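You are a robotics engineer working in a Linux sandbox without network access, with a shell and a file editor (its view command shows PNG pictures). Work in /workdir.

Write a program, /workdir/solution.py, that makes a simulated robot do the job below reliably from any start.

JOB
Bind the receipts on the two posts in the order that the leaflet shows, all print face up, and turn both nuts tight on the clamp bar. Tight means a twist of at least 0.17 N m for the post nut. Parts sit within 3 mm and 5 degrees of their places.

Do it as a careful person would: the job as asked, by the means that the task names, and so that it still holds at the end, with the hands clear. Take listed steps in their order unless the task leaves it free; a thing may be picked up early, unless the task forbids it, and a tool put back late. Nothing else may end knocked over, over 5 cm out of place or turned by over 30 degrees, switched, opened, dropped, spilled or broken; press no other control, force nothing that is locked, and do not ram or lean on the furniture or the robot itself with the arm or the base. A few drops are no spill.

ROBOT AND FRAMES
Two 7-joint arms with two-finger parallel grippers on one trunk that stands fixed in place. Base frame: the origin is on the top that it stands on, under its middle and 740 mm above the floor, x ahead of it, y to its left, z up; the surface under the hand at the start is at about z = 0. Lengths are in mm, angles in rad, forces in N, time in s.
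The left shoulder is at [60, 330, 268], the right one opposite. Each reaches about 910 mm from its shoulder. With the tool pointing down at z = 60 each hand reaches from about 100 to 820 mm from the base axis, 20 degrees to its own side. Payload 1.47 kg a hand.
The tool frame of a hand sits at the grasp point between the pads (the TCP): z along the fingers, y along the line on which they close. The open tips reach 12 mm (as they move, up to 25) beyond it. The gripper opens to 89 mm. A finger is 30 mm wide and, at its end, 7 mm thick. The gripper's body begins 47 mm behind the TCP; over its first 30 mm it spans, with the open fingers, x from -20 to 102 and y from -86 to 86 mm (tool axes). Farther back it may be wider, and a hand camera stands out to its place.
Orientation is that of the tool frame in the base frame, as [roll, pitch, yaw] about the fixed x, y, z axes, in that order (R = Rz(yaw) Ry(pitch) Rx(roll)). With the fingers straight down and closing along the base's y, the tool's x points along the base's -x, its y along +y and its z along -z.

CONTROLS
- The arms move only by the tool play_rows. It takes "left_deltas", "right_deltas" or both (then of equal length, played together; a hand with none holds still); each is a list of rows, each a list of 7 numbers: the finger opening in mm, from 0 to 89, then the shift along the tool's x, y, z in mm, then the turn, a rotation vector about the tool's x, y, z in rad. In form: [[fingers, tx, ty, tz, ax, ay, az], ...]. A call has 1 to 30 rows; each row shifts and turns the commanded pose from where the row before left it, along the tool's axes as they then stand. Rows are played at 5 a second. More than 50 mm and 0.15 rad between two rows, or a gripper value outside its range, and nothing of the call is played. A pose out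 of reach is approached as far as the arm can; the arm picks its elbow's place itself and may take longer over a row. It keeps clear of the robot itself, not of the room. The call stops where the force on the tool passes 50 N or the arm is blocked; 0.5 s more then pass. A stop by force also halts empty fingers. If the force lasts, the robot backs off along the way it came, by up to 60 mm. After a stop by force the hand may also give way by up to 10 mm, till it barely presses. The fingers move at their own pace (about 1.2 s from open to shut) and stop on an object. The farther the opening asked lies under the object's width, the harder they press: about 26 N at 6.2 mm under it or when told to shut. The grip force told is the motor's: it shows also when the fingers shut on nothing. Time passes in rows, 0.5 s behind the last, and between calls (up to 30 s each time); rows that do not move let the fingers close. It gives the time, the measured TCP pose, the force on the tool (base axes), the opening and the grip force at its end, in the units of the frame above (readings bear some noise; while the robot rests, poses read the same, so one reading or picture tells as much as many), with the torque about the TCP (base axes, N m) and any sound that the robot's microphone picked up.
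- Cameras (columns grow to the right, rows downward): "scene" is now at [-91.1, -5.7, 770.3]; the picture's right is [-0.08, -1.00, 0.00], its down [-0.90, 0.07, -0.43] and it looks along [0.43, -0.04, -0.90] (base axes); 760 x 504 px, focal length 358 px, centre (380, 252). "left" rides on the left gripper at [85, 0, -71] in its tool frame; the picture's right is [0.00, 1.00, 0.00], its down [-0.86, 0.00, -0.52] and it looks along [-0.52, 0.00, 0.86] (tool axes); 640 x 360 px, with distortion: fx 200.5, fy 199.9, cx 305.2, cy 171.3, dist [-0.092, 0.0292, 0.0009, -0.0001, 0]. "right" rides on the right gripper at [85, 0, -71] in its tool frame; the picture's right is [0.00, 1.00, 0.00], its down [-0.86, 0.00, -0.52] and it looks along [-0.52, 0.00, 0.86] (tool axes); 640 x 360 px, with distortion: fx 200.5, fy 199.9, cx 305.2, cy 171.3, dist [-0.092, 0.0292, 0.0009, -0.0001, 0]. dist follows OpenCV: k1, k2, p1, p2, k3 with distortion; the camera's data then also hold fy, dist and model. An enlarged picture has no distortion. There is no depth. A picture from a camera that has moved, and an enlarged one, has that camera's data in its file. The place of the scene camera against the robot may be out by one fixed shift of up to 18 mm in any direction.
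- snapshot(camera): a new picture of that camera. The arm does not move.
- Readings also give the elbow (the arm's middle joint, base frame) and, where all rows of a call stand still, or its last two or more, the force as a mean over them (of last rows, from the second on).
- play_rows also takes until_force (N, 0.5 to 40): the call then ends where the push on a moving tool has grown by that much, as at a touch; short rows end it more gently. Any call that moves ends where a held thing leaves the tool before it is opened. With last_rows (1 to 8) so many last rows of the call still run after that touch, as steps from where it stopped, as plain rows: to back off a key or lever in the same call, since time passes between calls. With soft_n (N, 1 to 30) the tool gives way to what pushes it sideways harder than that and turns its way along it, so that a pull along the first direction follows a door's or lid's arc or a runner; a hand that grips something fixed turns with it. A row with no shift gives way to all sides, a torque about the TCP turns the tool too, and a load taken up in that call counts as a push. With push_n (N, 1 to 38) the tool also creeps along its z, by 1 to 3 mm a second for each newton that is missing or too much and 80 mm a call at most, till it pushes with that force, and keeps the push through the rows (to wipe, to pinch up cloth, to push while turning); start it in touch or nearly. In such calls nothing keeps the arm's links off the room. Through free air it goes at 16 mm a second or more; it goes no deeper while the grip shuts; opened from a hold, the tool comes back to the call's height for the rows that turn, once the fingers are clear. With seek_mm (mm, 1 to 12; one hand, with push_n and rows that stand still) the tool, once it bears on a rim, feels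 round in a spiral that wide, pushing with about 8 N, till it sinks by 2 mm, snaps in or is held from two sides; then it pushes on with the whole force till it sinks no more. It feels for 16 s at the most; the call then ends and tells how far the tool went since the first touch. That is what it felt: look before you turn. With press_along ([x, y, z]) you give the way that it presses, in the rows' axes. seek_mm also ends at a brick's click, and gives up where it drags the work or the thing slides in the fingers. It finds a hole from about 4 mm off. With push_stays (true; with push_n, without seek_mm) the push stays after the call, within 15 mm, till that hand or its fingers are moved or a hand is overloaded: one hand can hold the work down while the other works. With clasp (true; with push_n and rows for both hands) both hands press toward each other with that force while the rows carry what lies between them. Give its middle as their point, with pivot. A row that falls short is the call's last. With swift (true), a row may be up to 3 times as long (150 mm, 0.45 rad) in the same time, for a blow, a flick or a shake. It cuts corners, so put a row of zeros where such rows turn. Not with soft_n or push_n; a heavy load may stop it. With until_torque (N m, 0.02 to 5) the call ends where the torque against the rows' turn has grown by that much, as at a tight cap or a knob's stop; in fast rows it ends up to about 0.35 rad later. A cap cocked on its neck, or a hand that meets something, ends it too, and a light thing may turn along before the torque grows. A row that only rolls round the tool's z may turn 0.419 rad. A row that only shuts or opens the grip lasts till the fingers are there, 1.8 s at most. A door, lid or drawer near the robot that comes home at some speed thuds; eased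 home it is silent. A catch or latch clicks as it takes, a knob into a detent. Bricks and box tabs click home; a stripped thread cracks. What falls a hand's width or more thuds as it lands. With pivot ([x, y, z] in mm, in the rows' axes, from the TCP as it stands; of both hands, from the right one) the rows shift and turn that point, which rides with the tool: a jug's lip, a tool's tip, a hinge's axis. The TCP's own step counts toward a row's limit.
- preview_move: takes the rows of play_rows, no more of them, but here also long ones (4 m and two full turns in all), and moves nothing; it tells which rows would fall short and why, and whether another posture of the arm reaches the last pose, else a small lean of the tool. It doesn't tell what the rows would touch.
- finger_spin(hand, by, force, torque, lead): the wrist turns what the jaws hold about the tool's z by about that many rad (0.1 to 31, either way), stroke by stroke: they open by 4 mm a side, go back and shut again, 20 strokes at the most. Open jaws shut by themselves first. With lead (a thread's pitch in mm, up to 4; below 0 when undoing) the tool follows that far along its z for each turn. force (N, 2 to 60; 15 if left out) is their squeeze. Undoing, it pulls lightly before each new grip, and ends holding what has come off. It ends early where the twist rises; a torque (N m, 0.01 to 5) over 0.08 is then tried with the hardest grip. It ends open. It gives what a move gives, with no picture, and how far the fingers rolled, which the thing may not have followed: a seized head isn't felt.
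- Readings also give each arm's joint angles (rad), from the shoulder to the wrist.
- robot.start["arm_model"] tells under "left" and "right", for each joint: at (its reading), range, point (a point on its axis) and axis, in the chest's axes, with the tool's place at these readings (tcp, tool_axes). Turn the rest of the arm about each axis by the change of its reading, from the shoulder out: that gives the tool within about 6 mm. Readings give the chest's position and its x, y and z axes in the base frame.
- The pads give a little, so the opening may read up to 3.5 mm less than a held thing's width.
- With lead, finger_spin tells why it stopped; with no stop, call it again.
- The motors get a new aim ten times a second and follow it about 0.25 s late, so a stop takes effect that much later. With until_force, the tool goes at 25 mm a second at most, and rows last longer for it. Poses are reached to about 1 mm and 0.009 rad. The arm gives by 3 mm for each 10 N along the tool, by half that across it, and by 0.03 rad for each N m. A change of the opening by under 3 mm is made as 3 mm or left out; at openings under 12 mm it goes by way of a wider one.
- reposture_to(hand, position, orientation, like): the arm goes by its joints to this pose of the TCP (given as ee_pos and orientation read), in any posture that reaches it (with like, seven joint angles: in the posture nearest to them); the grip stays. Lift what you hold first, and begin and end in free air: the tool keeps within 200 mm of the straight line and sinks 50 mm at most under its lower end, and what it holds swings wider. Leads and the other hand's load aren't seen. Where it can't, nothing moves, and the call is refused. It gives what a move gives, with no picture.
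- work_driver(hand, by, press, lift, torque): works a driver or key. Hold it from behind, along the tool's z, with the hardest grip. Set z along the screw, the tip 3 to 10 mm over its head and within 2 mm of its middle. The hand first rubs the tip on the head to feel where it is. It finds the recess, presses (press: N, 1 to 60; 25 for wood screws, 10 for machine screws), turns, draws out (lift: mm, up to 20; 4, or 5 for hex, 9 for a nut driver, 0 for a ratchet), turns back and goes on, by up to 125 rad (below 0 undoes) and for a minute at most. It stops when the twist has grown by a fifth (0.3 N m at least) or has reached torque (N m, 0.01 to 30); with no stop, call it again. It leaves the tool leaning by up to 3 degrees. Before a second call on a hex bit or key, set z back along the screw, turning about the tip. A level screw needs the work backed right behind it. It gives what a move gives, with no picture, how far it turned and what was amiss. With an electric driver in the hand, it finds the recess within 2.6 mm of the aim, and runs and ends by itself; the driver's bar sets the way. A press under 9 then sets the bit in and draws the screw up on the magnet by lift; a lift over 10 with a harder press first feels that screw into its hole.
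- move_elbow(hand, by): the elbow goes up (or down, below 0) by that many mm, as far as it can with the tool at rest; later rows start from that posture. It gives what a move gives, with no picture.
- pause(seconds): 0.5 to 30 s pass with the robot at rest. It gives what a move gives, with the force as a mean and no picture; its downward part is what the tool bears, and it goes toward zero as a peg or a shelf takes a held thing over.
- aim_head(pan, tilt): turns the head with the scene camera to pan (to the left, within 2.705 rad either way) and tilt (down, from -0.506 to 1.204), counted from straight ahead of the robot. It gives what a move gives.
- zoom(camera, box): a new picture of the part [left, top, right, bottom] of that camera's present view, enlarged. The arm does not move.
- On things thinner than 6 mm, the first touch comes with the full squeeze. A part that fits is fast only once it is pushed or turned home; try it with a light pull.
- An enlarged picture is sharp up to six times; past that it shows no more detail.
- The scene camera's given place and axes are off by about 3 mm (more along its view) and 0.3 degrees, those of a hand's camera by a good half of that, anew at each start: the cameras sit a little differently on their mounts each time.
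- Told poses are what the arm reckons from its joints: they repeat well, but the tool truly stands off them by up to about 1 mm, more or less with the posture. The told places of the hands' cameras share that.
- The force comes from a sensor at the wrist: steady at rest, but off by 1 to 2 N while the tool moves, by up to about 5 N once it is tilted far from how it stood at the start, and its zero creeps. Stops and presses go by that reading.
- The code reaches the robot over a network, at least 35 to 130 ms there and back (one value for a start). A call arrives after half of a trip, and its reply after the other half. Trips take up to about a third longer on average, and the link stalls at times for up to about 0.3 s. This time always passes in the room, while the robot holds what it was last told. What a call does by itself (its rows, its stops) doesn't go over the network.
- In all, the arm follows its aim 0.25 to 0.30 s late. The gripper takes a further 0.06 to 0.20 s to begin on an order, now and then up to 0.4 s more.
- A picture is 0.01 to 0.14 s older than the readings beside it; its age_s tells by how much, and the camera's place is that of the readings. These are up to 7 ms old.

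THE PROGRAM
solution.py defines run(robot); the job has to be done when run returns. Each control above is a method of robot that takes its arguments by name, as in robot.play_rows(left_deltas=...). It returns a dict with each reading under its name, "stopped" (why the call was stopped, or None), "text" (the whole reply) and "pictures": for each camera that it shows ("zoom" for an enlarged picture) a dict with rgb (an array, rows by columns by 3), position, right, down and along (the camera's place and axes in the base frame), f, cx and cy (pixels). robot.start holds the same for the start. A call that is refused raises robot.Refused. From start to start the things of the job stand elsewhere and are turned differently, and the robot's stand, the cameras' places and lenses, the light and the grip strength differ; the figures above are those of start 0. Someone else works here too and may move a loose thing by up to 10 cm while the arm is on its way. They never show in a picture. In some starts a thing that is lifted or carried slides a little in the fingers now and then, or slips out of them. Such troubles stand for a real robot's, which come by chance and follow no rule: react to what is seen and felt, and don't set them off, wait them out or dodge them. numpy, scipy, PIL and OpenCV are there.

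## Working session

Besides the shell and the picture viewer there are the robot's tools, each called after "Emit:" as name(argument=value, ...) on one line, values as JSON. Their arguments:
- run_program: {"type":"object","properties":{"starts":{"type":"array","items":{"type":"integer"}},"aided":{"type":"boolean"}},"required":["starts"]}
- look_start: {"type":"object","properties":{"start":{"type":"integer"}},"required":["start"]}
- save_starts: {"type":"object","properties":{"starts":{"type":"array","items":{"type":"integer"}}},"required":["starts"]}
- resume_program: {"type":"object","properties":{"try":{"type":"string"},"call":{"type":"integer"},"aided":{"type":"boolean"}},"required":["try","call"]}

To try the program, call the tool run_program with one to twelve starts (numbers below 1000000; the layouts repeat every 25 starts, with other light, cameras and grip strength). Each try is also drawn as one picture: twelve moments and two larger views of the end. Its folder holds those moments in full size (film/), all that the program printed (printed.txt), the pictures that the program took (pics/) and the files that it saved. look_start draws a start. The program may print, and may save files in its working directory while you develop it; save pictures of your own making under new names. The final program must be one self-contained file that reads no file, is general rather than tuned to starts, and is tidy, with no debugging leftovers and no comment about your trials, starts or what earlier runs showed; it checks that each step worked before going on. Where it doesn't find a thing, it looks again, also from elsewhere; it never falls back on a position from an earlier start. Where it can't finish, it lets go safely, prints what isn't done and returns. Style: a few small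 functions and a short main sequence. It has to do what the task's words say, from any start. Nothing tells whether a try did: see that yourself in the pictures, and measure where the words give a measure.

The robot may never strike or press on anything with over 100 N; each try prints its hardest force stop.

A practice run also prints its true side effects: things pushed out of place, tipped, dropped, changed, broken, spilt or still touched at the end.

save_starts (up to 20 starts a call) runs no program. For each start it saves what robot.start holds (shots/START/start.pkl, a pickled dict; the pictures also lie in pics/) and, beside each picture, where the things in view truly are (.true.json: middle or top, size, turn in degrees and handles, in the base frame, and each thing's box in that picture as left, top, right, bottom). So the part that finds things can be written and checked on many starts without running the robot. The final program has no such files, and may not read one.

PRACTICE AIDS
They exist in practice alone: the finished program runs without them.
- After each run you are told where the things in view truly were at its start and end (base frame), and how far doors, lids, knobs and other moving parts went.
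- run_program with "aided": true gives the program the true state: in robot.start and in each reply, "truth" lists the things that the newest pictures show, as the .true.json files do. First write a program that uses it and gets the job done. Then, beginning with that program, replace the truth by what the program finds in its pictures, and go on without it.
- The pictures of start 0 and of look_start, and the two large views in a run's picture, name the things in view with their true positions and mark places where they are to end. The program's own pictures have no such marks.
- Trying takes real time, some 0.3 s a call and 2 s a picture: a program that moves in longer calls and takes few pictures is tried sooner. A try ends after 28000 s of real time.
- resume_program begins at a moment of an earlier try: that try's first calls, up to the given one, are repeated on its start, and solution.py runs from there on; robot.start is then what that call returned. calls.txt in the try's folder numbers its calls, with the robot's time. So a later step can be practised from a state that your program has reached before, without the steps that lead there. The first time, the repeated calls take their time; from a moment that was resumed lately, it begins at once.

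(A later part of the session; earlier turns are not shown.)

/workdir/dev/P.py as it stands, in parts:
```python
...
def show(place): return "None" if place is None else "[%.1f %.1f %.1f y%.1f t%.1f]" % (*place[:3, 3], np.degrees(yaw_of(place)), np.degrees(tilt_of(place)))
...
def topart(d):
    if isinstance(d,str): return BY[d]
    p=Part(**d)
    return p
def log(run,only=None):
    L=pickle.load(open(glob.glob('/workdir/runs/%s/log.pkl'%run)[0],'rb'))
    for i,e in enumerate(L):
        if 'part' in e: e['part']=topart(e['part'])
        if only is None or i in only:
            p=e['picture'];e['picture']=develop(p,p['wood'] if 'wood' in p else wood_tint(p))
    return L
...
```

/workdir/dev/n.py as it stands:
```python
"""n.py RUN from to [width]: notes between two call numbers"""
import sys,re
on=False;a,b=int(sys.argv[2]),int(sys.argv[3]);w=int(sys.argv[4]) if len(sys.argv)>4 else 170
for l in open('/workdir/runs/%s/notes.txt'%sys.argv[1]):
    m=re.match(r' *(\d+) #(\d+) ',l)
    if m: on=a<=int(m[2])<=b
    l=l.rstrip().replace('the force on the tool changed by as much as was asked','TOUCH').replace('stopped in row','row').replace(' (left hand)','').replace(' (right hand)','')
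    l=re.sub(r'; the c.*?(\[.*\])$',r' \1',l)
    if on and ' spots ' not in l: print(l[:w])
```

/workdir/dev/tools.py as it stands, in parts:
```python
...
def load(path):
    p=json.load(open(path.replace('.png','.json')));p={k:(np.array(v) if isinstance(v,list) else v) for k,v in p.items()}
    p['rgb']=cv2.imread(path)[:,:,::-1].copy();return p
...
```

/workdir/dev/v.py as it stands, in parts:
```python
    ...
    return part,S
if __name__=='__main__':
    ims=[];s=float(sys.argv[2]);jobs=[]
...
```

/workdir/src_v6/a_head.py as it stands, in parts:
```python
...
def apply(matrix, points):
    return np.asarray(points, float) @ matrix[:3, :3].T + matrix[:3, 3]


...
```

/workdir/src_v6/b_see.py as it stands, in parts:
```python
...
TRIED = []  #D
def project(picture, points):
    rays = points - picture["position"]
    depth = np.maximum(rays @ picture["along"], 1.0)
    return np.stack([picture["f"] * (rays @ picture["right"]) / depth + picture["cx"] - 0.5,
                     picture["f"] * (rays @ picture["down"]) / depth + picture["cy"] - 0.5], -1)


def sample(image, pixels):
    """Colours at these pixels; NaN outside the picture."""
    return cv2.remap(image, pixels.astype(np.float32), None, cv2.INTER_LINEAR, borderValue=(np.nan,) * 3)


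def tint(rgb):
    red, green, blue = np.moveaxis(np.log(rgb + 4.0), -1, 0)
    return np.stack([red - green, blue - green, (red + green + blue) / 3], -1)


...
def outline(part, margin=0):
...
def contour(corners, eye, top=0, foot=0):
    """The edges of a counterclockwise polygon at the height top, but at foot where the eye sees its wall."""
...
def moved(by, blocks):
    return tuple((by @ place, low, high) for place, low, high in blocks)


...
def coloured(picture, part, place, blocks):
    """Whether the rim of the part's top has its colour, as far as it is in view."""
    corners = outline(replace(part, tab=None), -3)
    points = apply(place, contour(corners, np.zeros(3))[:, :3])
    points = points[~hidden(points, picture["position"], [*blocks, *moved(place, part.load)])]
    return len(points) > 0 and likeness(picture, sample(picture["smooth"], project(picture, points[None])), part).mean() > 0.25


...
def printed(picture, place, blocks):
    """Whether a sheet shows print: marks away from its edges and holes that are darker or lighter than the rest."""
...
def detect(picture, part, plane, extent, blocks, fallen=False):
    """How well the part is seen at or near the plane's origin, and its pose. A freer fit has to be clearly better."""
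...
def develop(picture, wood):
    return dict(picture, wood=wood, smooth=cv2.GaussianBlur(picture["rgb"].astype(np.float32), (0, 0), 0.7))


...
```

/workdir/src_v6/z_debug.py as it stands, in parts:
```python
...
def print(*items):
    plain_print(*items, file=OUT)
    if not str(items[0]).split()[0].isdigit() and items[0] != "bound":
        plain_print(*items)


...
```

```bash
cd /workdir && for a in "206 438 462" "206 490 520" "208 455 480" "208 630 690"; do set -- $a; echo "== $1"; python dev/n.py 051_start$1 $2 $3 170; done
```

```text
== 206
 500 #440 sink [0.58 0.1  0.4  0.73]
 500 #440 lower: left 0.07
 504 #444 resync [-1.2 -0.9 0.5 y0.1 t0.3]
 504 #445 examine cover flat 0.99 [302.6 -24.4 65.7 y93.8 t0.2] [] 137
 504 #446 posts [1. 1.] 1.00 [302.1 -19.1 9.2 y94.0 t0.1] 138
 504 #447 examine cover flat 0.99 [302.2 -24.5 65.5 y-86.3 t0.2] [] 139
 504 #447 on posts cover [0.5 0.2 -0.7 y179.7 t0.2]
Setback: the cover does not lie in its seat
 511 #451 survey purple divider 140
 511 #452 survey purple divider 141
 516 #455 examine cover flat 1.00 [302.6 -24.2 65.7 y-86.2 t0.2] [] 142
 516 #456 posts [1. 1.] 1.00 [302.7 -18.7 8.8 y94.0 t0.0] 143
 516 #457 examine cover flat 0.99 [302.8 -24.1 65.5 y-86.2 t0.1] [] 144
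 516 #457 on posts cover [0.6 0.3 -0.3 y179.8 t0.1]
 522 #460 survey cover 145
 522 #461 examine cover flat 0.75 [304.4 -18.3 61.4 y95.7 t60.8] [] 146
== 206
 571 #493 sink [0.22 0.03 0.7  0.25 0.22]
 571 #493 engage: left 0.01
 571 #494 in hand [0.96 0.69 0.9 ] [0.1 -0.3 -0.5 y0.1 t0.2] 157
 575 #498 sink [0.89 0.22 0.31 0.31]
 575 #498 lower: left 0.41
 579 #503 examine cover flat 0.99 [302.6 -25.6 66.2 y94.3 t0.1] [] 158
 579 #504 posts [1. 1.] 1.00 [302.3 -19.1 8.8 y93.9 t0.0] 159
 579 #505 examine cover flat 0.99 [302.4 -25.6 66.1 y-85.7 t0.1] [] 160
 579 #505 on posts cover [-0.6 0.4 0.4 y-179.6 t0.1]
Setback: the cover does not lie in its seat
 586 #509 survey purple divider 161
 586 #510 survey purple divider 162
 591 #513 examine cover flat 1.00 [302.3 -24.9 65.8 y94.3 t0.1] [] 163
 591 #514 posts [1. 1.] 1.00 [302.0 -18.4 9.0 y93.9 t0.0] 164
 591 #515 examine cover flat 1.00 [302.2 -25.0 65.7 y94.3 t0.1] [] 165
 591 #515 on posts cover [-0.6 0.2 -0.3 y0.4 t0.0]
 597 #518 survey clamp bar 166
 597 #519 examine clamp bar flat 0.98 [394.4 52.0 -2.6 y76.1 t0.0] [] 167
== 208
 534 #457 sink [0.59 0.45 0.38 0.33]
 534 #457 lower: left 0.78
 539 #462 examine cover flat 1.00 [235.9 -21.1 65.5 y-140.9 t0.0] [] 143
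 539 #463 posts [0.96 1.  ] 0.96 [240.6 -16.5 10.2 y39.4 t0.0] 144
 539 #464 examine cover flat 1.00 [235.8 -20.8 65.5 y-140.9 t0.0] [] 145
 539 #464 on posts cover [-0.4 -0.3 -1.7 y179.7 t0.0]
Setback: the cover does not lie in its seat
 546 #468 survey purple divider 146
 546 #469 survey purple divider 147
 551 #471 resync [-0.1 0.0 1.5 y0.3 t0.4]
 551 #472 examine cover flat 0.98 [235.0 -20.1 65.7 y39.7 t0.1] [] 148
 551 #473 posts [1. 1.] 1.00 [239.7 -16.1 10.0 y40.0 t0.0] 149
 551 #474 examine cover flat 0.97 [234.4 -19.9 65.9 y39.7 t0.1] [] 150
 551 #474 on posts cover [-0.5 0.5 -1.1 y-0.2 t0.1]
 558 #478 survey clamp bar 151
 558 #479 examine clamp bar flat 1.00 [323.8 105.0 -3.6 y5.3 t0.0] [] 152
== 208
 757 #631   run [194.1 -33.0 105.4 y-83.1 t0.1] w 23.00 wrist 2.43
 768 #636   ! right [194.5 -33.7 105.7 y120.4 t0.2] w 23.00 F [-0.8, -0.3, 0.4] row 4: the torque grew by the amount asked []
 768 #636   run [194.5 -33.7 105.7 y120.4 t0.2] w 23.00 wrist -0.96
 773 #641 examine cover flat 0.98 [235.4 -20.7 65.6 y39.5 t0.0] [] 179
 773 #642 posts [0.73 1.  ] 0.94 [240.1 -16.3 9.3 y39.3 t0.1] 180
 773 #643 examine nut flat 0.50 None ['0.89 [195.3 -33.9 91.3 y39.6 t0.1]'] 181
Setback: the nut does not lie in its seat
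 780 #647 survey cover 182
 780 #648 examine cover flat 1.00 [239.9 -17.5 56.1 y39.1 t0.1] [] 183
 787 #651 examine cover flat 1.00 [235.3 -22.8 65.6 y38.9 t0.0] [] 184
 787 #652 posts [1.   0.83] 0.83 [239.7 -17.9 10.0 y38.9 t0.0] 185
 789 #655 examine cover flat 1.00 [235.5 -22.6 65.7 y38.9 t0.0] [] 186
 789 #656 posts [1.   0.89] 0.89 [240.3 -17.7 10.2 y38.9 t0.0] 187
 789 #657 examine nut flat 0.87 [194.2 -33.8 92.2 y39.0 t0.0] [] 188
 789 #657 on posts nut [-0.1 0.9 -0.0 y0.1 t0.0]
 796 #661 choose right [0.52 0.   0.  ] 0.82
 801 #663 examine nut flat 0.59 [194.8 -32.1 92.1 y39.3 t0.0] [] 189
 810 #667 take nut [194.9 -32.0 106.3 y69.3 t0.0] short -0.85 [-0.07 -0.03 -0.55] width 24.00
 811 #668   ! right [193.8 -33.4 106.7 y69.3 t0.4] w 24.00 F [-3.0, -3.1, 1.0] row 2: TOUCH; the  []
 811 #668 sink [0.57]
 811 #668 lower: left -5.68
 812 #669   ! right [194.2 -32.6 106.8 y25.9 t0.2] w 23.00 F [-0.5, 0.8, -0.1] row 3: the torque grew by the amount asked []
 812 #669   run [194.2 -32.6 106.8 y25.9 t0.2] w 23.00 wrist 0.45
 816 #674 examine cover flat 0.95 [233.4 -21.4 65.3 y38.9 t0.1] [] 190
 816 #675 posts [0.75 1.  ] 0.94 [238.2 -17.2 9.2 y38.7 t0.0] 191
 816 #676 examine nut flat 0.50 None ['0.89 [193.4 -34.3 91.1 y39.0 t0.0]'] 192
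Setback: the nut does not lie in its seat
 822 #680 survey cover 193
 822 #681 examine cover flat 1.00 [238.1 -18.2 56.2 y38.5 t0.1] [] 194
 829 #684 examine cover flat 1.00 [233.5 -23.3 65.6 y38.3 t0.1] [] 195
 829 #685 posts [1. 1.] 1.00 [237.9 -18.5 10.0 y38.3 t0.0] 196
 831 #688 examine cover flat 1.00 [233.7 -23.0 65.9 y38.2 t0.1] [] 197
 831 #689 posts [1.   0.94] 0.94 [238.1 -18.0 10.4 y38.3 t0.1] 198
 831 #690 examine nut flat 0.85 [191.6 -33.5 92.4 y38.7 t0.1] [] 199
 831 #690 on posts nut [-0.2 1.1 -0.0 y0.4 t0.0]
```

```bash
cd /workdir && cat dev/P.py dev/v.py && cat > dev/t_ex.py <<'EOF'
from P import *
import P
def cands(run,i):
    e=pickle.load(open('/workdir/runs/%s/log.pkl'%run,'rb'))[i];part=topart(e['part']);pic=develop(e['picture'],e['picture']['wood']);plane=e['place'];blocks=e['blocks']
    del TRIED[:]
    q,pl=detect(pic,part,plane,(e['extent'],)*2,blocks)
    print(run,i,part.name,'plane',show(plane),'->',q,None if pl is None else show(pl))
    for q,p in TRIED:
        pts=apply(p,contour(outline(replace(part,tab=None),-3),np.zeros(3))[:,:3]);rgb=sample(pic['smooth'],project(pic,pts[None]))
        if q>0.5: print('    %.2f'%q,show(p),'col',coloured(pic,part,p,blocks),(np.nanmedian(tint(rgb)[0],0)-pic['wood']).round(2),'prn',part.sheet and printed(pic,p,[*blocks,*moved(p,part.load)]))
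if __name__=='__main__':
    for a in sys.argv[1:]:
        r,i=a.split(':');cands(r,int(i))
EOF
cd dev && python t_ex.py 051_start202:21 051_start222:21 051_start208:181 051_start208:192 051_start208:188; cd .. && python dev/v.py 4 1 051_start208 181 188 192 199
```

```text
import sys,pickle,json,time,glob,re
sys.path.insert(0,'/workdir');sys.path.insert(0,'/workdir/dev')
exec(''.join(open('/workdir/src/'+f).read() for f in('a_head.py','b_see.py','c_move.py','d_job.py')))
from mont import mont
np.set_printoptions(precision=2,suppress=True,linewidth=170)
ALL={p.name.split()[0]:p for p in LEAFLET_ORDER};ALL.update(back=BACK,bar=BAR,nut=NUT)
BY={p.name:p for p in(*LEAFLET_ORDER,BACK,NUT,FINGERS)}
def note(*a): pass
def keep(*a,**k): pass
def show(place): return "None" if place is None else "[%.1f %.1f %.1f y%.1f t%.1f]" % (*place[:3, 3], np.degrees(yaw_of(place)), np.degrees(tilt_of(place)))
def tried():
    best = sorted(TRIED, key=lambda t: -t[0])[:3]; del TRIED[:]
    return ["%.2f %s" % (q, show(p)) for q, p in best]
def topart(d):
    if isinstance(d,str): return BY[d]
    p=Part(**d)
    return p
def log(run,only=None):
    L=pickle.load(open(glob.glob('/workdir/runs/%s/log.pkl'%run)[0],'rb'))
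    for i,e in enumerate(L):
        if 'part' in e: e['part']=topart(e['part'])
        if only is None or i in only:
            p=e['picture'];e['picture']=develop(p,p['wood'] if 'wood' in p else wood_tint(p))
    return L
def bgr(pic,s=1,gain=1.3): return cv2.convertScaleAbs(cv2.resize(np.ascontiguousarray(pic['rgb'][:,:,::-1]),None,fx=s,fy=s,interpolation=cv2.INTER_CUBIC),alpha=gain)
def dots(im,px,col,s=1):
    for u in (px+.5)*s-.5:
        if np.all(np.abs(u)<5000): cv2.circle(im,tuple(int(v*16) for v in u),12,col,-1,cv2.LINE_AA,4)
def draw(pic,items,s=1,blocks=(),crop=False,text=''):
    im=bgr(pic,s);Q=[]
    for part,T,q in items:
        e=visible_edges(part,apply(inv(T),pic['position']));X=apply(T,e[:,:3]);X=X[~hidden(X,pic['position'],[*blocks,*moved(T,part.load)])]
        px=project(pic,X);Q.append(px*s);dots(im,px,(0,255,0) if q>.5 else (0,0,255),s)
    if crop and Q and len(np.vstack(Q)):
        Q=np.vstack(Q);a=np.maximum(Q.min(0)-15,0).astype(int);b=(Q.max(0)+15).astype(int);im=np.ascontiguousarray(im[a[1]:b[1],a[0]:b[0]])
    if text: cv2.putText(im,text,(4,16),0,.55,(0,255,255),2)
    return im
"""v.py cols scale RUN idx... [RUN idx...]: redo and draw logged fits"""
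from P import *
def redo(e):
    part=e.get('part');pic=e['picture'];B=e.get('blocks',());del TRIED[:]
    if e['tag']=='examine':
        if e.get('found') is not None: return part,[(1,e['found'])]
        detect(pic,part,e['place'],(e['extent'],)*2,B,*([True] if e.get('fallen') else []));S=sorted(TRIED,key=lambda t:-t[0])[:1]
    elif e['tag']=='survey': S=[(1,p) for p in patches(pic,part,e['place'],e['extent'],4)]
    elif e['tag']=='spots': S=[(1,p) for p in e['spots']]
    elif e['tag']=='state': return BACK,[]
    else: S=[(1,e['place'])]
    return part,S
if __name__=='__main__':
    ims=[];s=float(sys.argv[2]);jobs=[]
    for a in sys.argv[3:]:
        if '_' in a: jobs.append((a,[]))
        else: jobs[-1][1].append(int(a))
    for r,I in jobs:
        L=log(r,I)
        for i in I:
            e=L[i];part,S=redo(e);print(r,i,e['tag'],part.name,['%.2f %s'%(q,show(T)) for q,T in S],'f %.0f'%e['picture']['f'])
            ims.append(draw(e['picture'],[(part,T,q) for q,T in S],s,e.get('blocks',()),text='%s %d %s'%(r[-5:],i,e['tag'])))
    mont(ims,'view/a.png',int(sys.argv[1]))
051_start202 21 white wad plane [301.9 -148.3 20.8 y-81.5 t0.0] -> 0.91582334 [292.9 -148.4 2.6 y-82.0 t0.0]
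    0.92 [292.9 -148.4 2.6 y-82.0 t0.0] col True [-0.19  0.28  0.56] prn True
    0.95 [299.2 -148.7 17.6 y-82.1 t10.5] col True [-0.19  0.28  0.56] prn True
    0.70 [300.1 -148.9 20.6 y98.1 t0.0] col True [-0.18  0.27  0.46] prn True
    0.89 [299.2 -148.7 17.5 y97.9 t10.4] col True [-0.19  0.28  0.56] prn True
    0.74 [297.4 -179.5 2.9 y-82.0 t0.0] col True [-0.19  0.28  0.53] prn True
    0.70 [302.5 -177.8 15.8 y-81.8 t9.3] col True [-0.19  0.28  0.52] prn True
    0.73 [297.4 -179.5 2.9 y98.0 t0.0] col True [-0.19  0.28  0.53] prn True
    0.69 [302.6 -177.7 16.0 y98.2 t9.4] col True [-0.19  0.28  0.52] prn True
    0.92 [292.9 -148.4 2.6 y-82.0 t0.0] col True [-0.19  0.28  0.56] prn True
    0.94 [299.2 -148.7 17.5 y-82.1 t10.4] col True [-0.19  0.28  0.56] prn True
051_start222 21 white wad plane [293.1 27.3 21.6 y101.3 t0.0] -> 0.89906865 [284.4 26.8 3.9 y-79.1 t0.0]
    0.70 [291.1 27.5 20.9 y100.9 t0.0] col True [-0.19  0.28  0.61] prn True
    0.88 [290.3 27.4 18.1 y100.8 t10.1] col True [-0.19  0.28  0.64] prn True
    0.90 [284.4 26.8 3.9 y-79.1 t0.0] col True [-0.19  0.28  0.63] prn True
    0.95 [290.3 27.4 18.2 y-79.2 t10.1] col True [-0.19  0.28  0.64] prn True
    0.82 [280.9 44.9 4.0 y100.9 t0.0] col True [-0.2   0.28  0.57] prn True
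    0.64 [284.1 48.1 13.1 y100.9 t7.0] col True [-0.19  0.28  0.63] prn True
    0.84 [280.9 44.9 3.9 y-79.1 t0.0] col True [-0.2   0.28  0.57] prn True
    0.70 [283.6 47.0 11.6 y-79.2 t6.0] col True [-0.19  0.28  0.63] prn True
    0.70 [291.1 27.5 20.9 y100.9 t0.0] col True [-0.19  0.28  0.61] prn True
    0.88 [290.3 27.4 18.1 y100.8 t10.1] col True [-0.19  0.28  0.64] prn True
051_start208 181 nut plane [194.6 -33.5 91.3 y39.3 t0.1] -> 0.5 None
    0.89 [195.3 -33.9 91.3 y39.6 t0.1] col False [-0.33  0.45 -0.21] prn False
    0.89 [195.3 -33.9 91.3 y39.5 t0.1] col False [-0.33  0.45 -0.21] prn False
    0.89 [195.3 -33.9 91.3 y39.6 t0.1] col False [-0.33  0.45 -0.21] prn False
    0.89 [195.2 -33.9 91.2 y39.4 t0.1] col False [-0.33  0.45 -0.21] prn False
    0.89 [195.3 -33.9 91.3 y39.6 t0.1] col False [-0.33  0.45 -0.21] prn False
    0.89 [195.2 -33.9 91.3 y39.4 t0.1] col False [-0.33  0.45 -0.21] prn False
    0.89 [195.3 -33.9 91.3 y39.6 t0.1] col False [-0.33  0.45 -0.21] prn False
    0.89 [195.2 -33.9 91.2 y39.4 t0.1] col False [-0.33  0.45 -0.21] prn False
051_start208 192 nut plane [192.5 -33.9 91.1 y38.7 t0.0] -> 0.5 None
    0.89 [193.4 -34.3 91.1 y39.0 t0.0] col False [-0.34  0.45 -0.42] prn False
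    0.84 [193.0 -34.2 90.8 y38.8 t0.0] col False [-0.34  0.45 -0.42] prn False
    0.85 [193.4 -34.3 91.1 y39.0 t0.0] col False [-0.34  0.45 -0.42] prn False
    0.84 [193.0 -34.2 90.8 y38.8 t0.0] col False [-0.34  0.45 -0.42] prn False
    0.85 [193.4 -34.3 91.1 y39.0 t0.0] col False [-0.34  0.45 -0.42] prn False
    0.84 [193.0 -34.2 90.8 y38.8 t0.0] col False [-0.34  0.45 -0.42] prn False
    0.85 [193.4 -34.3 91.1 y39.0 t0.0] col False [-0.34  0.45 -0.42] prn False
    0.84 [193.0 -34.2 90.8 y38.8 t0.0] col False [-0.34  0.45 -0.42] prn False
    0.85 [193.4 -34.3 91.1 y39.0 t0.0] col False [-0.34  0.45 -0.42] prn False
    0.84 [193.0 -34.2 90.8 y38.8 t0.0] col False [-0.34  0.45 -0.42] prn False
051_start208 188 nut plane [194.8 -34.5 92.2 y38.9 t0.0] -> 0.8686707 [194.2 -33.8 92.2 y39.0 t0.0]
    0.87 [194.2 -33.8 92.2 y39.0 t0.0] col True [-0.23  0.35 -0.73] prn False
    0.87 [194.2 -33.8 92.2 y39.0 t0.0] col True [-0.23  0.35 -0.73] prn False
    0.87 [194.2 -33.8 92.2 y39.0 t0.0] col True [-0.23  0.35 -0.73] prn False
    0.87 [194.2 -33.8 92.2 y39.0 t0.0] col True [-0.23  0.35 -0.73] prn False
    0.87 [194.2 -33.8 92.2 y39.0 t0.0] col True [-0.23  0.35 -0.73] prn False
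    0.87 [194.2 -33.8 92.2 y39.0 t0.0] col True [-0.23  0.35 -0.73] prn False
    0.87 [194.2 -33.8 92.2 y39.0 t0.0] col True [-0.23  0.35 -0.73] prn False
    0.87 [194.2 -33.8 92.2 y39.0 t0.0] col True [-0.23  0.35 -0.73] prn False
051_start208 181 examine nut ['0.89 [195.3 -33.9 91.3 y39.6 t0.1]'] f 688
051_start208 188 examine nut ['1.00 [194.2 -33.8 92.2 y39.0 t0.0]'] f 446
051_start208 192 examine nut ['0.89 [193.4 -34.3 91.1 y39.0 t0.0]'] f 687
051_start208 199 examine nut ['1.00 [191.6 -33.5 92.4 y38.7 t0.1]'] f 443
```

```bash
cd /workdir && python dev/v.py 4 1 051_start208 181 188 051_start202 19 21 051_start222 19 21 >/dev/null; python -c "
import cv2;im=cv2.imread('view/a.png');print(im.shape)"
```

```text
(716, 2560, 3)
```

View /workdir/view/a.png

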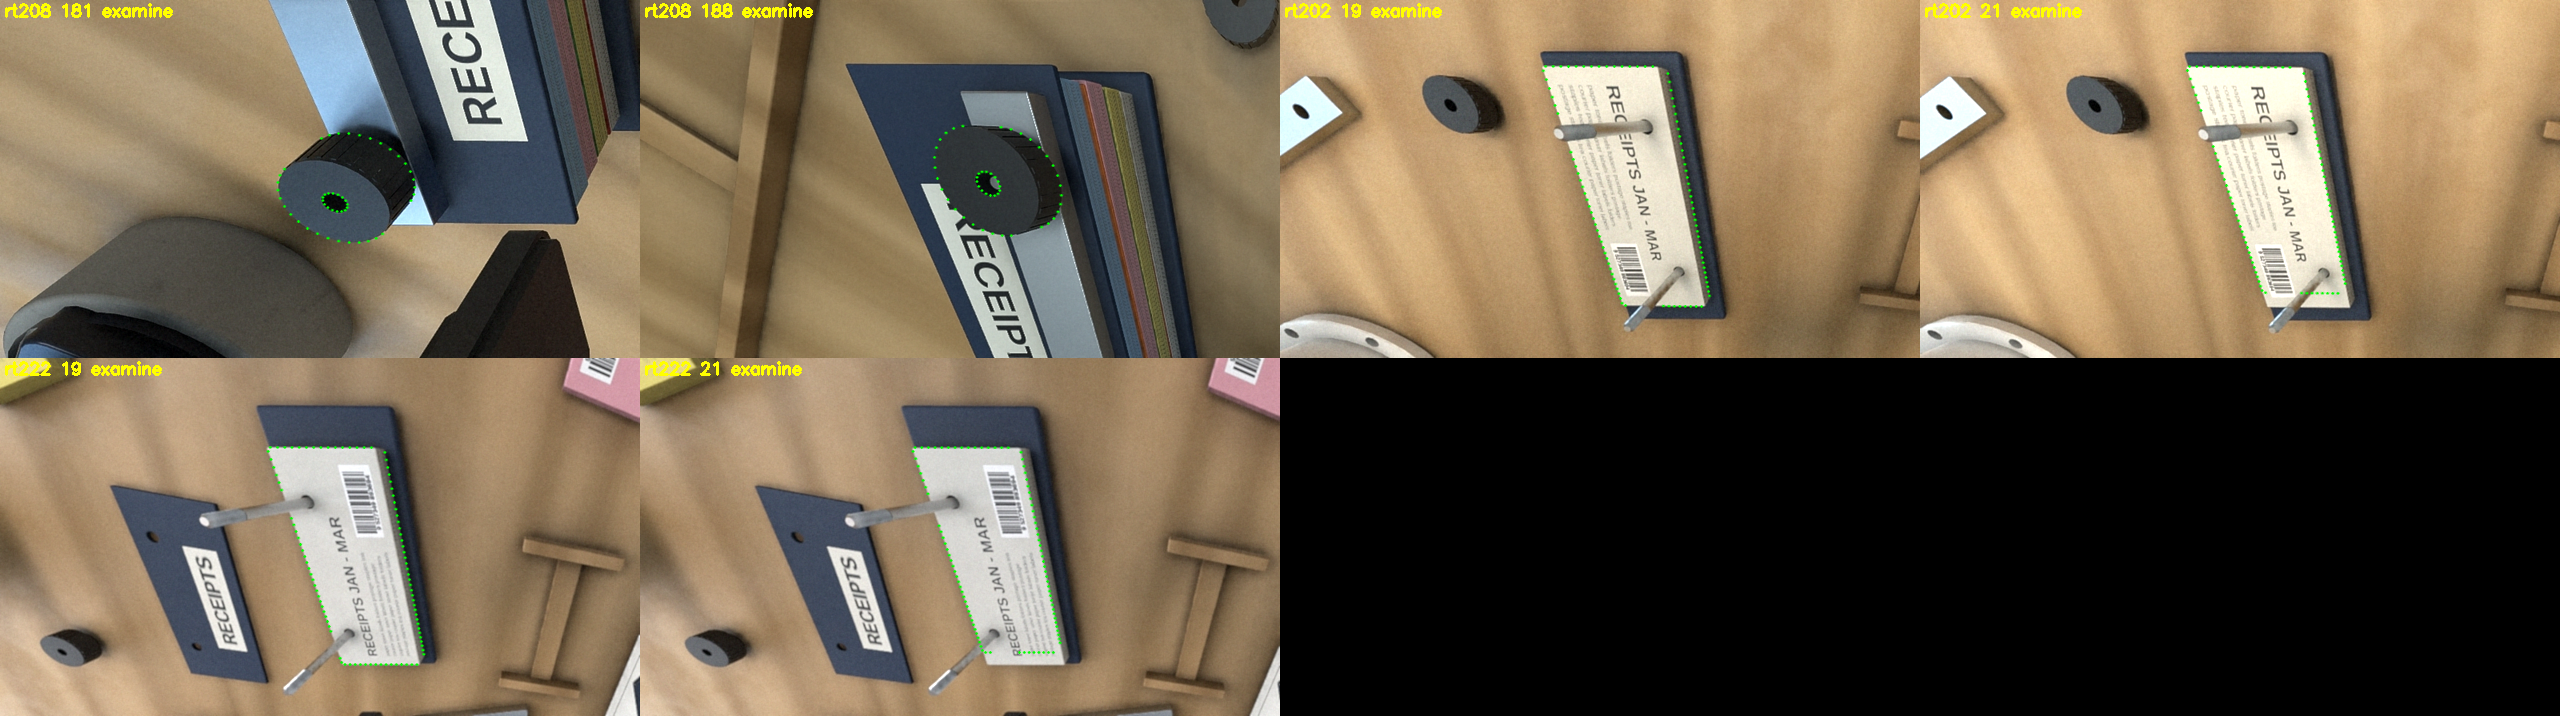

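```bash
cd /workdir && for a in "211 12 90" "223 415 436"; do set -- $a; echo "== $1"; python dev/n.py 051_start$1 $2 $3 230 | grep -v "survey\|examine binder"; done
```

```text
== 211
  15 #13 examine cover flat 0.79 [361.7 122.6 12.4 y-57.6 t0.1] [] 6
  15 #15 choose left [0.   0.   0.25] 0.95
  22 #17 examine cover flat 0.99 [352.8 118.0 14.2 y-57.7 t0.0] [] 7
  28 #19   ! left [351.3 121.3 34.5 y-57.5 t14.2] w 67.20 F [0.1, -0.4, 1.5] row 4: TOUCH []
  31 #21 take cover [350.0 122.5 35.8 y-57.7 t14.3] short 0.46 [ 0.28 -0.03 -1.12] width 57.10
  34 #23   ! left [333.7 148.3 149.1 y-57.5 t14.3] w 49.60 F [-0.3, -0.2, 0.1] row 5: the held thing left the tool []
Setback: the cover slipped out
  40 #31 examine cover flat 0.94 [345.2 145.7 12.4 y-66.8 t0.1] [] 12
  46 #34 examine cover flat 0.94 [337.0 140.8 14.4 y-67.0 t0.0] [] 13
  46 #36 choose left [0.   0.   0.25] 0.90
  49 #38 examine cover flat 0.75 [336.9 141.2 14.2 y-67.0 t0.0] [] 14
  56 #40   ! left [336.2 144.6 34.4 y-66.9 t14.3] w 66.80 F [0.7, -0.1, 2.2] row 4: TOUCH []
  59 #42 take cover [334.8 146.1 35.8 y-67.0 t14.3] short 0.32 [ 0.13 -1.01 -0.97] width 56.90
  62 #44   ! left [322.6 174.2 149.2 y-66.9 t14.4] w 49.60 F [-0.3, -0.2, -0.5] row 5: the held thing left the tool []
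Setback: the cover slipped out
  67 #52 examine cover flat 0.94 [334.8 170.3 11.9 y-65.2 t0.1] [] 19
  74 #55 examine cover flat 0.80 [326.3 165.6 14.5 y-65.4 t0.0] [] 20
  74 #57 choose left [0.   0.   0.25] 0.85
  77 #59 examine cover flat 0.99 [326.2 165.8 14.3 y-65.5 t0.0] [] 21
  84 #61   ! left [324.9 169.8 34.2 y-65.4 t14.3] w 66.80 F [0.8, -0.2, 2.0] row 4: TOUCH []
  87 #63 take cover [324.0 170.6 36.0 y-65.5 t14.3] short 0.17 [ 0.79 -0.21 -0.84] width 56.90
  89 #65   ! left [320.0 176.9 65.6 y-65.7 t14.2] w 49.90 F [-0.2, -0.1, 0.0] row 1: the held thing left the tool []
Setback: the cover slipped out
  96 #74 examine cover flat 0.91 [330.1 180.0 12.1 y-65.3 t0.1] [] 26
 103 #77 examine cover flat 0.85 [322.3 175.2 14.7 y-65.6 t0.0] [] 27
 103 #79 choose left [  0.   -20.     0.25] 1.59
 106 #81 examine cover flat 0.98 [321.7 175.2 14.3 y-65.6 t0.0] [] 28
 113 #83   ! left [311.2 197.0 34.3 y-65.6 t14.6] w 67.20 F [-0.4, -0.7, 2.7] row 4: TOUCH []
 116 #85 take cover [311.3 198.3 35.9 y-65.6 t14.3] short 0.30 [ 0.35 -1.05 -0.48] width 57.10
== 223
 450 #415 posts [1. 1.] 1.00 [324.9 -18.0 9.9 y-87.8 t0.0] 130
 450 #416 examine purple divider flat 0.92 [325.1 -12.0 62.7 y-88.3 t0.1] [] 131
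 450 #416 on posts purple divider [-0.0 0.4 -1.2 y-0.5 t0.1]
 456 #420 examine cover flat 0.90 [363.1 279.4 -2.8 y157.2 t0.1] [] 133
 456 #422 choose left [3.14 0.   0.25] 0.78
 460 #424 examine cover flat 1.00 [364.3 280.1 2.5 y157.3 t0.0] [] 134
 467 #426   ! left [359.9 281.3 22.6 y-22.5 t14.2] w 65.50 F [-8.8, 3.2, 19.6] row 4: TOUCH []
 467 #427   ! left [358.8 281.3 23.7 y-22.5 t14.1] w 69.70 F [-0.2, -0.2, -0.5] row 2: the held thing left the tool []
 469 #428   ! left [365.2 283.0 24.3 y-22.1 t12.9] w 57.10 F [-17.0, 1.7, 43.9] row 1: the force on the tool passed its limit at 53 N (the readings []
 469 #428 take cover [359.4 282.1 24.2 y-22.7 t14.3] short 0.43 [ 4.89 -3.04  1.15] width 57.10
 476 #433 resync [1.4 -5.3 -2.4 y0.3 t0.7]
 476 #434 in hand [0.99 1.   0.98] [-4.1 -3.2 0.2 y-0.1 t1.5] 135
 476 #435 examine purple divider flat 0.91 [323.3 -12.0 63.5 y-88.1 t2.4] [] 136
 476 #436 posts [0.81 0.96] 0.81 [323.7 -18.5 9.5 y-88.1 t0.0] 137
```

```bash
cd /workdir && for a in "219 470 600" "216 478 500"; do set -- $a; echo "== $1"; python dev/n.py 051_start$1 $2 $3 170 | grep -v "survey\|sink"; done
```

```text
== 219
 524 #470 pinpoint binder back [0.53 0.04 0.  ] 0.78 148
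 524 #470 pinpointed binder back 0.9913 [-0.3 -0.9 1.1 y0.1 t0.0]
 527 #472 in hand [0.94 1.  ] [-0.1 -0.1 -0.0 y0.0 t0.7] 149
 527 #473 pinpoint clamp bar [-0.17  0.04  0.  ] 0.82 150
 527 #474 pinpoint clamp bar [-0.1 -0.1  0. ] 0.91 151
 527 #474 pinpointed clamp bar 0.9991 [-0.2 -0.0 0.1 y-0.1 t0.0]
 537 #483 lower: left -0.13
 542 #488 examine cover flat 1.00 [271.2 -56.5 66.1 y-63.8 t0.0] [] 152
 542 #489 posts [0.87 0.65] 0.65 [275.1 -62.9 7.8 y-63.7 t0.0] 153
 542 #490 examine clamp bar flat 0.93 [282.2 -51.5 78.0 y-63.6 t0.0] [] 154
 542 #490 on posts clamp bar [-1.1 -4.0 4.1 y0.2 t0.0]
Setback: the clamp bar does not lie in its seat
 548 #495 examine cover flat 0.89 [280.3 -61.2 60.2 y116.1 t1.7] [] 156
 554 #497 resync [1.3 -0.8 -0.7 y-0.2 t0.2]
 554 #498 examine cover flat 1.00 [270.2 -57.0 65.6 y116.1 t0.1] [] 157
 554 #499 posts [1.   0.83] 0.83 [273.1 -62.5 9.7 y-63.9 t0.0] 158
 556 #502 examine cover flat 1.00 [269.9 -57.0 65.5 y-64.0 t0.1] [] 159
 556 #503 posts [1.   0.94] 1.00 [272.7 -62.4 9.7 y-64.0 t0.0] 160
 556 #504 examine clamp bar flat 0.84 [288.0 -48.0 84.2 y-63.9 t0.1] [] 161
 556 #504 on posts clamp bar [-0.2 4.5 8.5 y0.1 t0.0]
 562 #508 choose right [3.14 0.   0.  ] 1.05
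 566 #510 examine clamp bar flat 0.94 [284.1 -49.7 78.9 y-63.8 t0.0] [] 162
 574 #514 take clamp bar [284.1 -49.7 96.9 y116.2 t0.0] short -0.92 [-0.05 -0.45 -0.05] width 18.20
 575 #515   ! right [285.0 -48.9 96.8 y116.1 t0.1] w 18.20 F [0.7, -0.2, -0.2] row 2: TOUCH; the  []
 575 #515 lower: left 3.74
 576 #516   ! right [284.8 -49.0 96.8 y116.1 t0.1] w 18.20 F [0.0, -0.2, 0.3] row 2: TOUCH; the  []
 576 #516 pushed: left 3.74
 593 #517   ! right [282.5 -49.9 95.9 y115.9 t0.1] w 18.20 F [3.2, -5.5, 8.1]  ['the right tool went since the first touch: [-2.4, -1.2, -0.8]']
 593 #517 sought: left 2.84
 594 #518   ! right [282.6 -49.9 96.0 y115.8 t0.1] w 18.20 F [0.1, -0.1, 1.3] row 2: TOUCH; the  []
 594 #518 pushed: left 2.94
 612 #519   ! right [284.0 -50.0 95.5 y113.5 t0.1] w 18.20 F [2.5, -5.6, 7.1]  ['the right tool went since the first touch: [1.2, -0.3, -0.6]']
 612 #519 sought: left 2.44
 616 #523 resync [2.4 -1.6 3.9 y0.4 t0.3]
 616 #524 examine cover flat 1.00 [270.9 -56.5 66.2 y-66.3 t0.0] [] 163
 616 #525 posts [0.8  0.72] 0.72 [273.7 -62.1 7.8 y-66.0 t0.0] 164
 616 #526 examine clamp bar flat 0.94 [281.5 -52.3 79.0 y-66.2 t0.0] [] 165
 616 #526 on posts clamp bar [0.2 -4.4 5.2 y-0.2 t0.0]
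Setback: the clamp bar does not lie in its seat
 624 #532 examine cover flat 1.00 [279.2 -61.0 61.9 y-66.1 t0.0] [] 167
 630 #534 resync [1.3 0.4 -1.3 y-0.3 t0.4]
 630 #535 examine cover flat 0.92 [268.7 -57.7 64.2 y-66.5 t0.0] [] 168
 630 #536 posts [1.   0.92] 0.92 [272.2 -63.9 9.3 y-66.1 t0.0] 169
 632 #539 examine cover flat 0.95 [269.3 -57.0 66.4 y113.5 t0.1] [] 170
 632 #540 posts [1.   0.99] 1.00 [271.9 -63.2 9.7 y-66.2 t0.0] 171
 632 #541 examine clamp bar flat 0.86 [289.3 -48.1 86.6 y-66.5 t0.0] [] 172
 632 #541 on posts clamp bar [-0.8 6.5 10.9 y-0.3 t0.0]
 638 #545 examine clamp bar flat 0.73 [323.9 -60.4 16.7 y-67.1 t12.0] [] 174
 645 #548 examine clamp bar flat 0.50 None ['0.34 [302.6 -83.4 83.7 y-66.1 t0.5]'] 175
 652 #552 examine clamp bar flat 0.77 [323.0 -59.3 17.3 y-72.9 t18.2] [] 177
 652 #553 examine clamp bar flat 0.73 [322.2 -55.0 15.3 y-66.8 t12.3] [] 178
 652 #554 examine clamp bar flat 0.79 [324.4 -60.3 15.7 y-67.0 t12.2] [] 179
 652 #555 examine clamp bar flat 0.50 None ['0.53 [416.9 396.6 21.9 y-106.5 t26.3]'] 180
 652 #556 examine clamp bar flat 0.82 [302.4 -55.1 53.1 y-74.0 t16.3] [] 181
 652 #557 examine clamp bar flat 0.50 None ['0.54 [381.7 517.8 38.9 y-0.3 t4.9]'] 182
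 652 #558 examine clamp bar flat 0.50 None ['0.48 [295.1 399.5 22.2 y-89.3 t4.4]'] 183
 671 #561 examine clamp bar flat 0.50 None ['0.37 [236.6 -87.2 5.4 y-66.8 t4.4]'] 184
 675 #564 examine clamp bar flat 0.50 None ['0.39 [299.5 -62.9 80.3 y-65.4 t4.9]'] 185
 679 #567 examine clamp bar flat 0.50 None ['0.36 [298.8 -65.4 78.8 y-65.8 t5.5]'] 186
 683 #570 examine clamp bar flat 0.51 [222.7 -68.1 21.4 y-45.3 t23.7] [] 187
 691 #575 choose right [ 0.52 14.    0.25] 1.45
 701 #578   ! right [200.3 -33.5 29.2 y29.7 t14.4] w 0.00 F [-0.8, -0.4, 1.3] row 20: TOUCH; the []
 701 #578 drag clamp bar [222.7 -68.1 21.4 y-45.3 t23.7] [-91.46 -40.43] short -1.94
 704 #580   ! right [182.1 -40.9 27.4 y29.6 t14.7] w 0.00 F [2.9, 0.2, 7.5]  ["right hand out of reach, approached as far as the arm can: row 4 (row 4: the arm would meet
 704 #580 dragged [182.1 -40.9 27.4 y29.6 t14.7]
Setback: the clamp bar had to be put right first
 713 #586 examine cover flat 1.00 [279.2 -61.0 61.9 y-66.2 t0.1] [] 190
 718 #588 resync [0.2 0.7 2.2 y0.5 t0.2]
 718 #589 examine cover flat 0.91 [269.4 -56.9 66.7 y-66.4 t1.0] [] 191
 718 #590 posts [1.   0.92] 0.92 [271.4 -63.3 9.7 y-66.1 t0.0] 192
 720 #593 examine cover flat 0.97 [269.2 -57.1 65.9 y113.5 t0.0] [] 193
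 720 #594 posts [1.   0.94] 0.94 [271.9 -63.2 9.5 y-66.1 t0.0] 194
 720 #595 examine clamp bar flat 1.00 [283.4 -50.5 75.0 y-66.5 t0.0] [] 195
 720 #595 on posts clamp bar [-1.0 0.2 -0.5 y-0.4 t0.0]
 726 #599 examine nut flat 0.94 [162.2 -234.5 16.0 y0.6 t0.0] [] 197
 726 #600 examine nut flat 1.00 [165.9 -61.6 16.0 y0.6 t0.0] [] 198
== 216
 559 #478   ! right [287.1 5.3 92.2 y83.0 t0.1] w 18.00 F [0.2, -0.3, 1.1] row 2: TOUCH; the  []
 559 #478 lower: left 0.64
 563 #483 examine cover flat 1.00 [304.7 24.6 65.8 y82.8 t0.0] [] 153
 563 #484 posts [1.   0.89] 0.89 [304.9 29.8 9.5 y83.0 t0.0] 154
 563 #485 examine clamp bar flat 0.84 [283.0 26.4 85.8 y82.9 t0.0] [] 155
 563 #485 on posts clamp bar [-0.0 5.8 10.3 y-0.1 t0.0]
Setback: the clamp bar does not lie in its seat
 570 #490 examine cover flat 0.99 [317.6 23.4 60.3 y-96.9 t0.0] [] 157
 576 #492 resync [0.3 1.1 2.3 y0.2 t0.1]
 576 #493 examine cover flat 0.76 [305.6 25.0 61.3 y-95.9 t16.8] [] 158
 576 #494 posts [0.83 0.96] 0.83 [304.1 31.0 9.8 y83.2 t0.0] 159
 579 #497 examine cover flat 1.00 [304.2 25.5 66.0 y83.2 t0.1] [] 160
 579 #498 posts [1.   0.94] 0.94 [303.9 30.9 9.1 y83.2 t0.1] 161
 579 #499 examine clamp bar flat 1.00 [288.1 26.8 74.7 y83.0 t0.0] [] 162
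 579 #499 on posts clamp bar [0.1 -0.4 -0.4 y-0.2 t0.0]
```

```bash
cd /workdir && ls runs/051_start223 && sed -n 424,430p runs/051_start223/calls.txt | cut -c1-600; grep -n "passed its limit" -B4 -A2 runs/048_start137/notes.txt | cut -c1-200 | head -50; grep -h "held thing left" runs/05*/notes.txt | cut -c1-120
```

```text
calls.txt
film
film.png
log.pkl
notes.txt
pics
printed.txt
solution.py
424 460.5 s zoom
425 462.2 s play_rows
426 466.6 s play_rows
427 467.4 s play_rows
428 469.1 s play_rows
429 470.5 s play_rows
430 472.1 s play_rows
26-  76 #55 examine cover flat 1.00 [160.6 -476.4 16.6 y-26.0 t0.0] [] 21
27-  82 #57   ! right [165.8 -477.9 36.0 y153.9 t14.3] w 67.00 F [0.1, -0.4, 0.8] stopped in row 4 (right hand): the force on the tool changed by as much as was asked; the  []
28-  85 #59 take cover [165.4 -478.8 38.3 y154.0 t14.3] short -0.02 [ 0.79 -1.1   0.06] width 57.00
29-  95 #69 resync [0.3 1.5 0.2 y0.2 t0.3]
30:  99 #71   ! right [354.9 -462.2 25.3 y-22.1 t14.2] w 57.00 F [1.7, -0.8, -0.8] stopped in row 3 (right hand): the force on the tool passed its limit at 79 N (the reading []
31- 105 #76 survey white wad 22
32- 105 #77 examine white wad flat 0.99 [382.5 -137.5 2.7 y-91.9 t0.1] [] 23
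--
192- 519 #411 examine cover flat 0.77 [352.1 -481.2 -7.7 y157.6 t0.1] [] 117
193- 519 #413 choose right [3.14 0.   0.25] 0.82
194- 524 #415 examine cover flat 0.88 [359.7 -464.2 2.7 y157.7 t0.0] [] 118
195- 530 #417   ! right [356.8 -461.3 22.5 y-22.1 t14.1] w 67.30 F [0.0, 1.8, 3.0] stopped in row 4 (right hand): the force on the tool changed by as much as was asked; the  []
196: 533 #419   ! right [354.3 -462.9 26.6 y-22.7 t13.9] w 57.40 F [-0.8, -1.5, 2.4] stopped in row 1 (right hand): the force on the tool passed its limit at 76 N (the reading []
197- 533 #419 take cover [354.7 -462.2 24.4 y-22.3 t14.4] short -0.03 [ 0.44  0.78 -2.19] width 57.40
198- 543 #424 resync [4.1 4.2 4.3 y-0.5 t0.6]
 326 #293   ! right [184.4 -463.3 150.3 y87.5 t25.4] w 44.30 F [0.5, 0.3, -0.2] stopped in row 5 (right hand): the held 
 259 #207   ! right [234.1 -17.1 62.2 y-140.8 t0.4] w 48.30 F [0.0, -0.3, 0.2] stopped in row 2 (right hand): the held t
  34 #23   ! left [333.7 148.3 149.1 y-57.5 t14.3] w 49.60 F [-0.3, -0.2, 0.1] stopped in row 5 (left hand): the held th
  62 #44   ! left [322.6 174.2 149.2 y-66.9 t14.4] w 49.60 F [-0.3, -0.2, -0.5] stopped in row 5 (left hand): the held t
  89 #65   ! left [320.0 176.9 65.6 y-65.7 t14.2] w 49.90 F [-0.2, -0.1, 0.0] stopped in row 1 (left hand): the held thi
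 510 #428   ! right [397.9 -92.0 149.8 y88.6 t0.2] w 46.00 F [0.2, 0.4, 0.1] stopped in row 4 (right hand): the held thi
 150 #119   ! right [294.7 26.7 134.5 y-79.0 t0.6] w 49.10 F [0.4, 0.2, -0.2] stopped in row 4 (right hand): the held th
 203 #167   ! left [236.9 89.8 150.2 y-16.7 t14.4] w 47.20 F [-0.3, -0.4, 0.2] stopped in row 7 (left hand): the held th
 465 #386   ! right [403.9 -128.4 150.8 y32.3 t0.1] w 45.90 F [-0.1, -0.2, -0.3] stopped in row 8 (right hand): the held
 832 #699   ! right [180.3 -25.8 23.3 y90.8 t14.3] w 67.20 F [0.6, -0.6, 0.4] stopped in row 2 (right hand): the held th
 467 #427   ! left [358.8 281.3 23.7 y-22.5 t14.1] w 69.70 F [-0.2, -0.2, -0.5] stopped in row 2 (left hand): the held t
 171 #142   ! right [226.9 -72.4 148.7 y76.5 t0.1] w 47.60 F [-0.3, 0.7, 0.0] stopped in row 5 (right hand): the held th
 652 #558   ! right [396.2 -369.9 63.1 y-175.7 t4.0] w 1.20 F [0.1, 1.2, 0.3] stopped in row 4 (right hand): the held th
```

```bash
cd /workdir && grep -h -B3 " take " runs/051*/notes.txt | grep "force on the tool changed" | sed -E 's/.*F \[([^]]*)\].*/\1/' | awk -F, '{print int($3)}' | sort -n | uniq -c; grep -h " take cover" runs/051*/notes.txt | cut -c1-130
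```

```text
     21 0
     12 1
      6 2
      1 3
      2 4
      2 9
      1 10
      1 19
  32 #21 take cover [364.4 41.4 36.9 y-18.8 t14.8] short 0.17 [-0.23  0.25 -0.41] width 56.70
 427 #400 take cover [156.6 -115.0 24.8 y-67.1 t14.3] short -0.05 [ 0.14 -0.48 -0.02] width 56.70
  32 #21 take cover [301.7 21.5 36.4 y-81.5 t14.3] short 0.24 [ 0.5   0.05 -0.37] width 57.30
 467 #443 take cover [324.5 165.9 24.4 y23.4 t14.3] short 1.78 [ 0.03 -1.04 -0.62] width 57.00
  31 #21 take cover [249.6 -284.3 38.1 y-84.5 t14.3] short -0.02 [-0.06 -0.36 -0.67] width 56.70
 481 #416 take cover [409.2 -149.1 24.6 y-0.4 t14.3] short 0.39 [ 0.46 -0.12 -0.51] width 56.70
 556 #474 take cover [302.5 -30.0 87.5 y93.8 t14.3] short -3.76 [ 0.07 -0.34  0.36] width 57.00
  33 #22 take cover [384.4 -102.4 37.6 y78.1 t14.3] short -3.11 [-0.25 -0.08  0.32] width 57.00
 515 #433 take cover [167.4 78.8 24.3 y0.0 t14.4] short 2.28 [-0.35 -0.11 -0.87] width 57.00
  31 #21 take cover [350.0 122.5 35.8 y-57.7 t14.3] short 0.46 [ 0.28 -0.03 -1.12] width 57.10
  59 #42 take cover [334.8 146.1 35.8 y-67.0 t14.3] short 0.32 [ 0.13 -1.01 -0.97] width 56.90
  87 #63 take cover [324.0 170.6 36.0 y-65.5 t14.3] short 0.17 [ 0.79 -0.21 -0.84] width 56.90
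 116 #85 take cover [311.3 198.3 35.9 y-65.6 t14.3] short 0.30 [ 0.35 -1.05 -0.48] width 57.10
 590 #499 take cover [392.4 322.4 24.4 y-1.6 t14.3] short 0.07 [ 0.6  -0.25 -0.4 ] width 56.90
  90 #62 take cover [164.7 -478.6 38.1 y154.0 t14.4] short -0.10 [-0.11  0.71  0.29] width 56.70
 559 #455 take cover [368.8 -464.0 24.1 y-22.9 t14.3] short 0.05 [ 0.32  0.28 -0.18] width 56.70
  32 #21 take cover [202.8 -197.9 38.2 y-79.1 t14.3] short 0.21 [ 0.2  -0.03 -0.24] width 56.70
 526 #450 take cover [262.8 -100.3 25.5 y-0.5 t14.3] short -0.51 [ 0.5  -0.75  0.14] width 56.70
  31 #21 take cover [420.4 -261.3 38.5 y12.3 t14.3] short -0.34 [0.47 0.12 0.29] width 56.80
 490 #409 take cover [305.6 -319.3 24.6 y134.3 t14.4] short -0.02 [-0.12 -0.61 -0.06] width 56.80
  31 #21 take cover [421.9 -290.8 38.4 y-16.3 t14.3] short -0.05 [ 0.86 -0.16  0.2 ] width 56.80
 469 #414 take cover [386.1 -18.5 24.1 y112.5 t14.3] short 0.81 [ 0.52 -0.27 -0.68] width 56.80
  32 #21 take cover [329.4 -286.9 37.9 y-144.7 t14.3] short -0.08 [-0.6  -0.66 -0.32] width 57.20
 834 #700 take cover [180.1 -24.7 24.1 y91.0 t14.3] short 1.71 [-0.25  0.73 -0.68] width 56.70
  33 #21 take cover [144.4 -33.7 36.4 y26.2 t14.4] short 0.00 [ 0.39 -0.43 -0.23] width 56.80
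 469 #428 take cover [359.4 282.1 24.2 y-22.7 t14.3] short 0.43 [ 4.89 -3.04  1.15] width 57.10
  31 #22 take cover [372.8 -457.0 38.0 y40.8 t14.3] short 0.14 [-0.32  0.61 -0.15] width 57.30
 595 #507 take cover [150.0 102.1 24.3 y134.2 t14.3] short 0.33 [-0.53  0.02 -0.53] width 56.90
```

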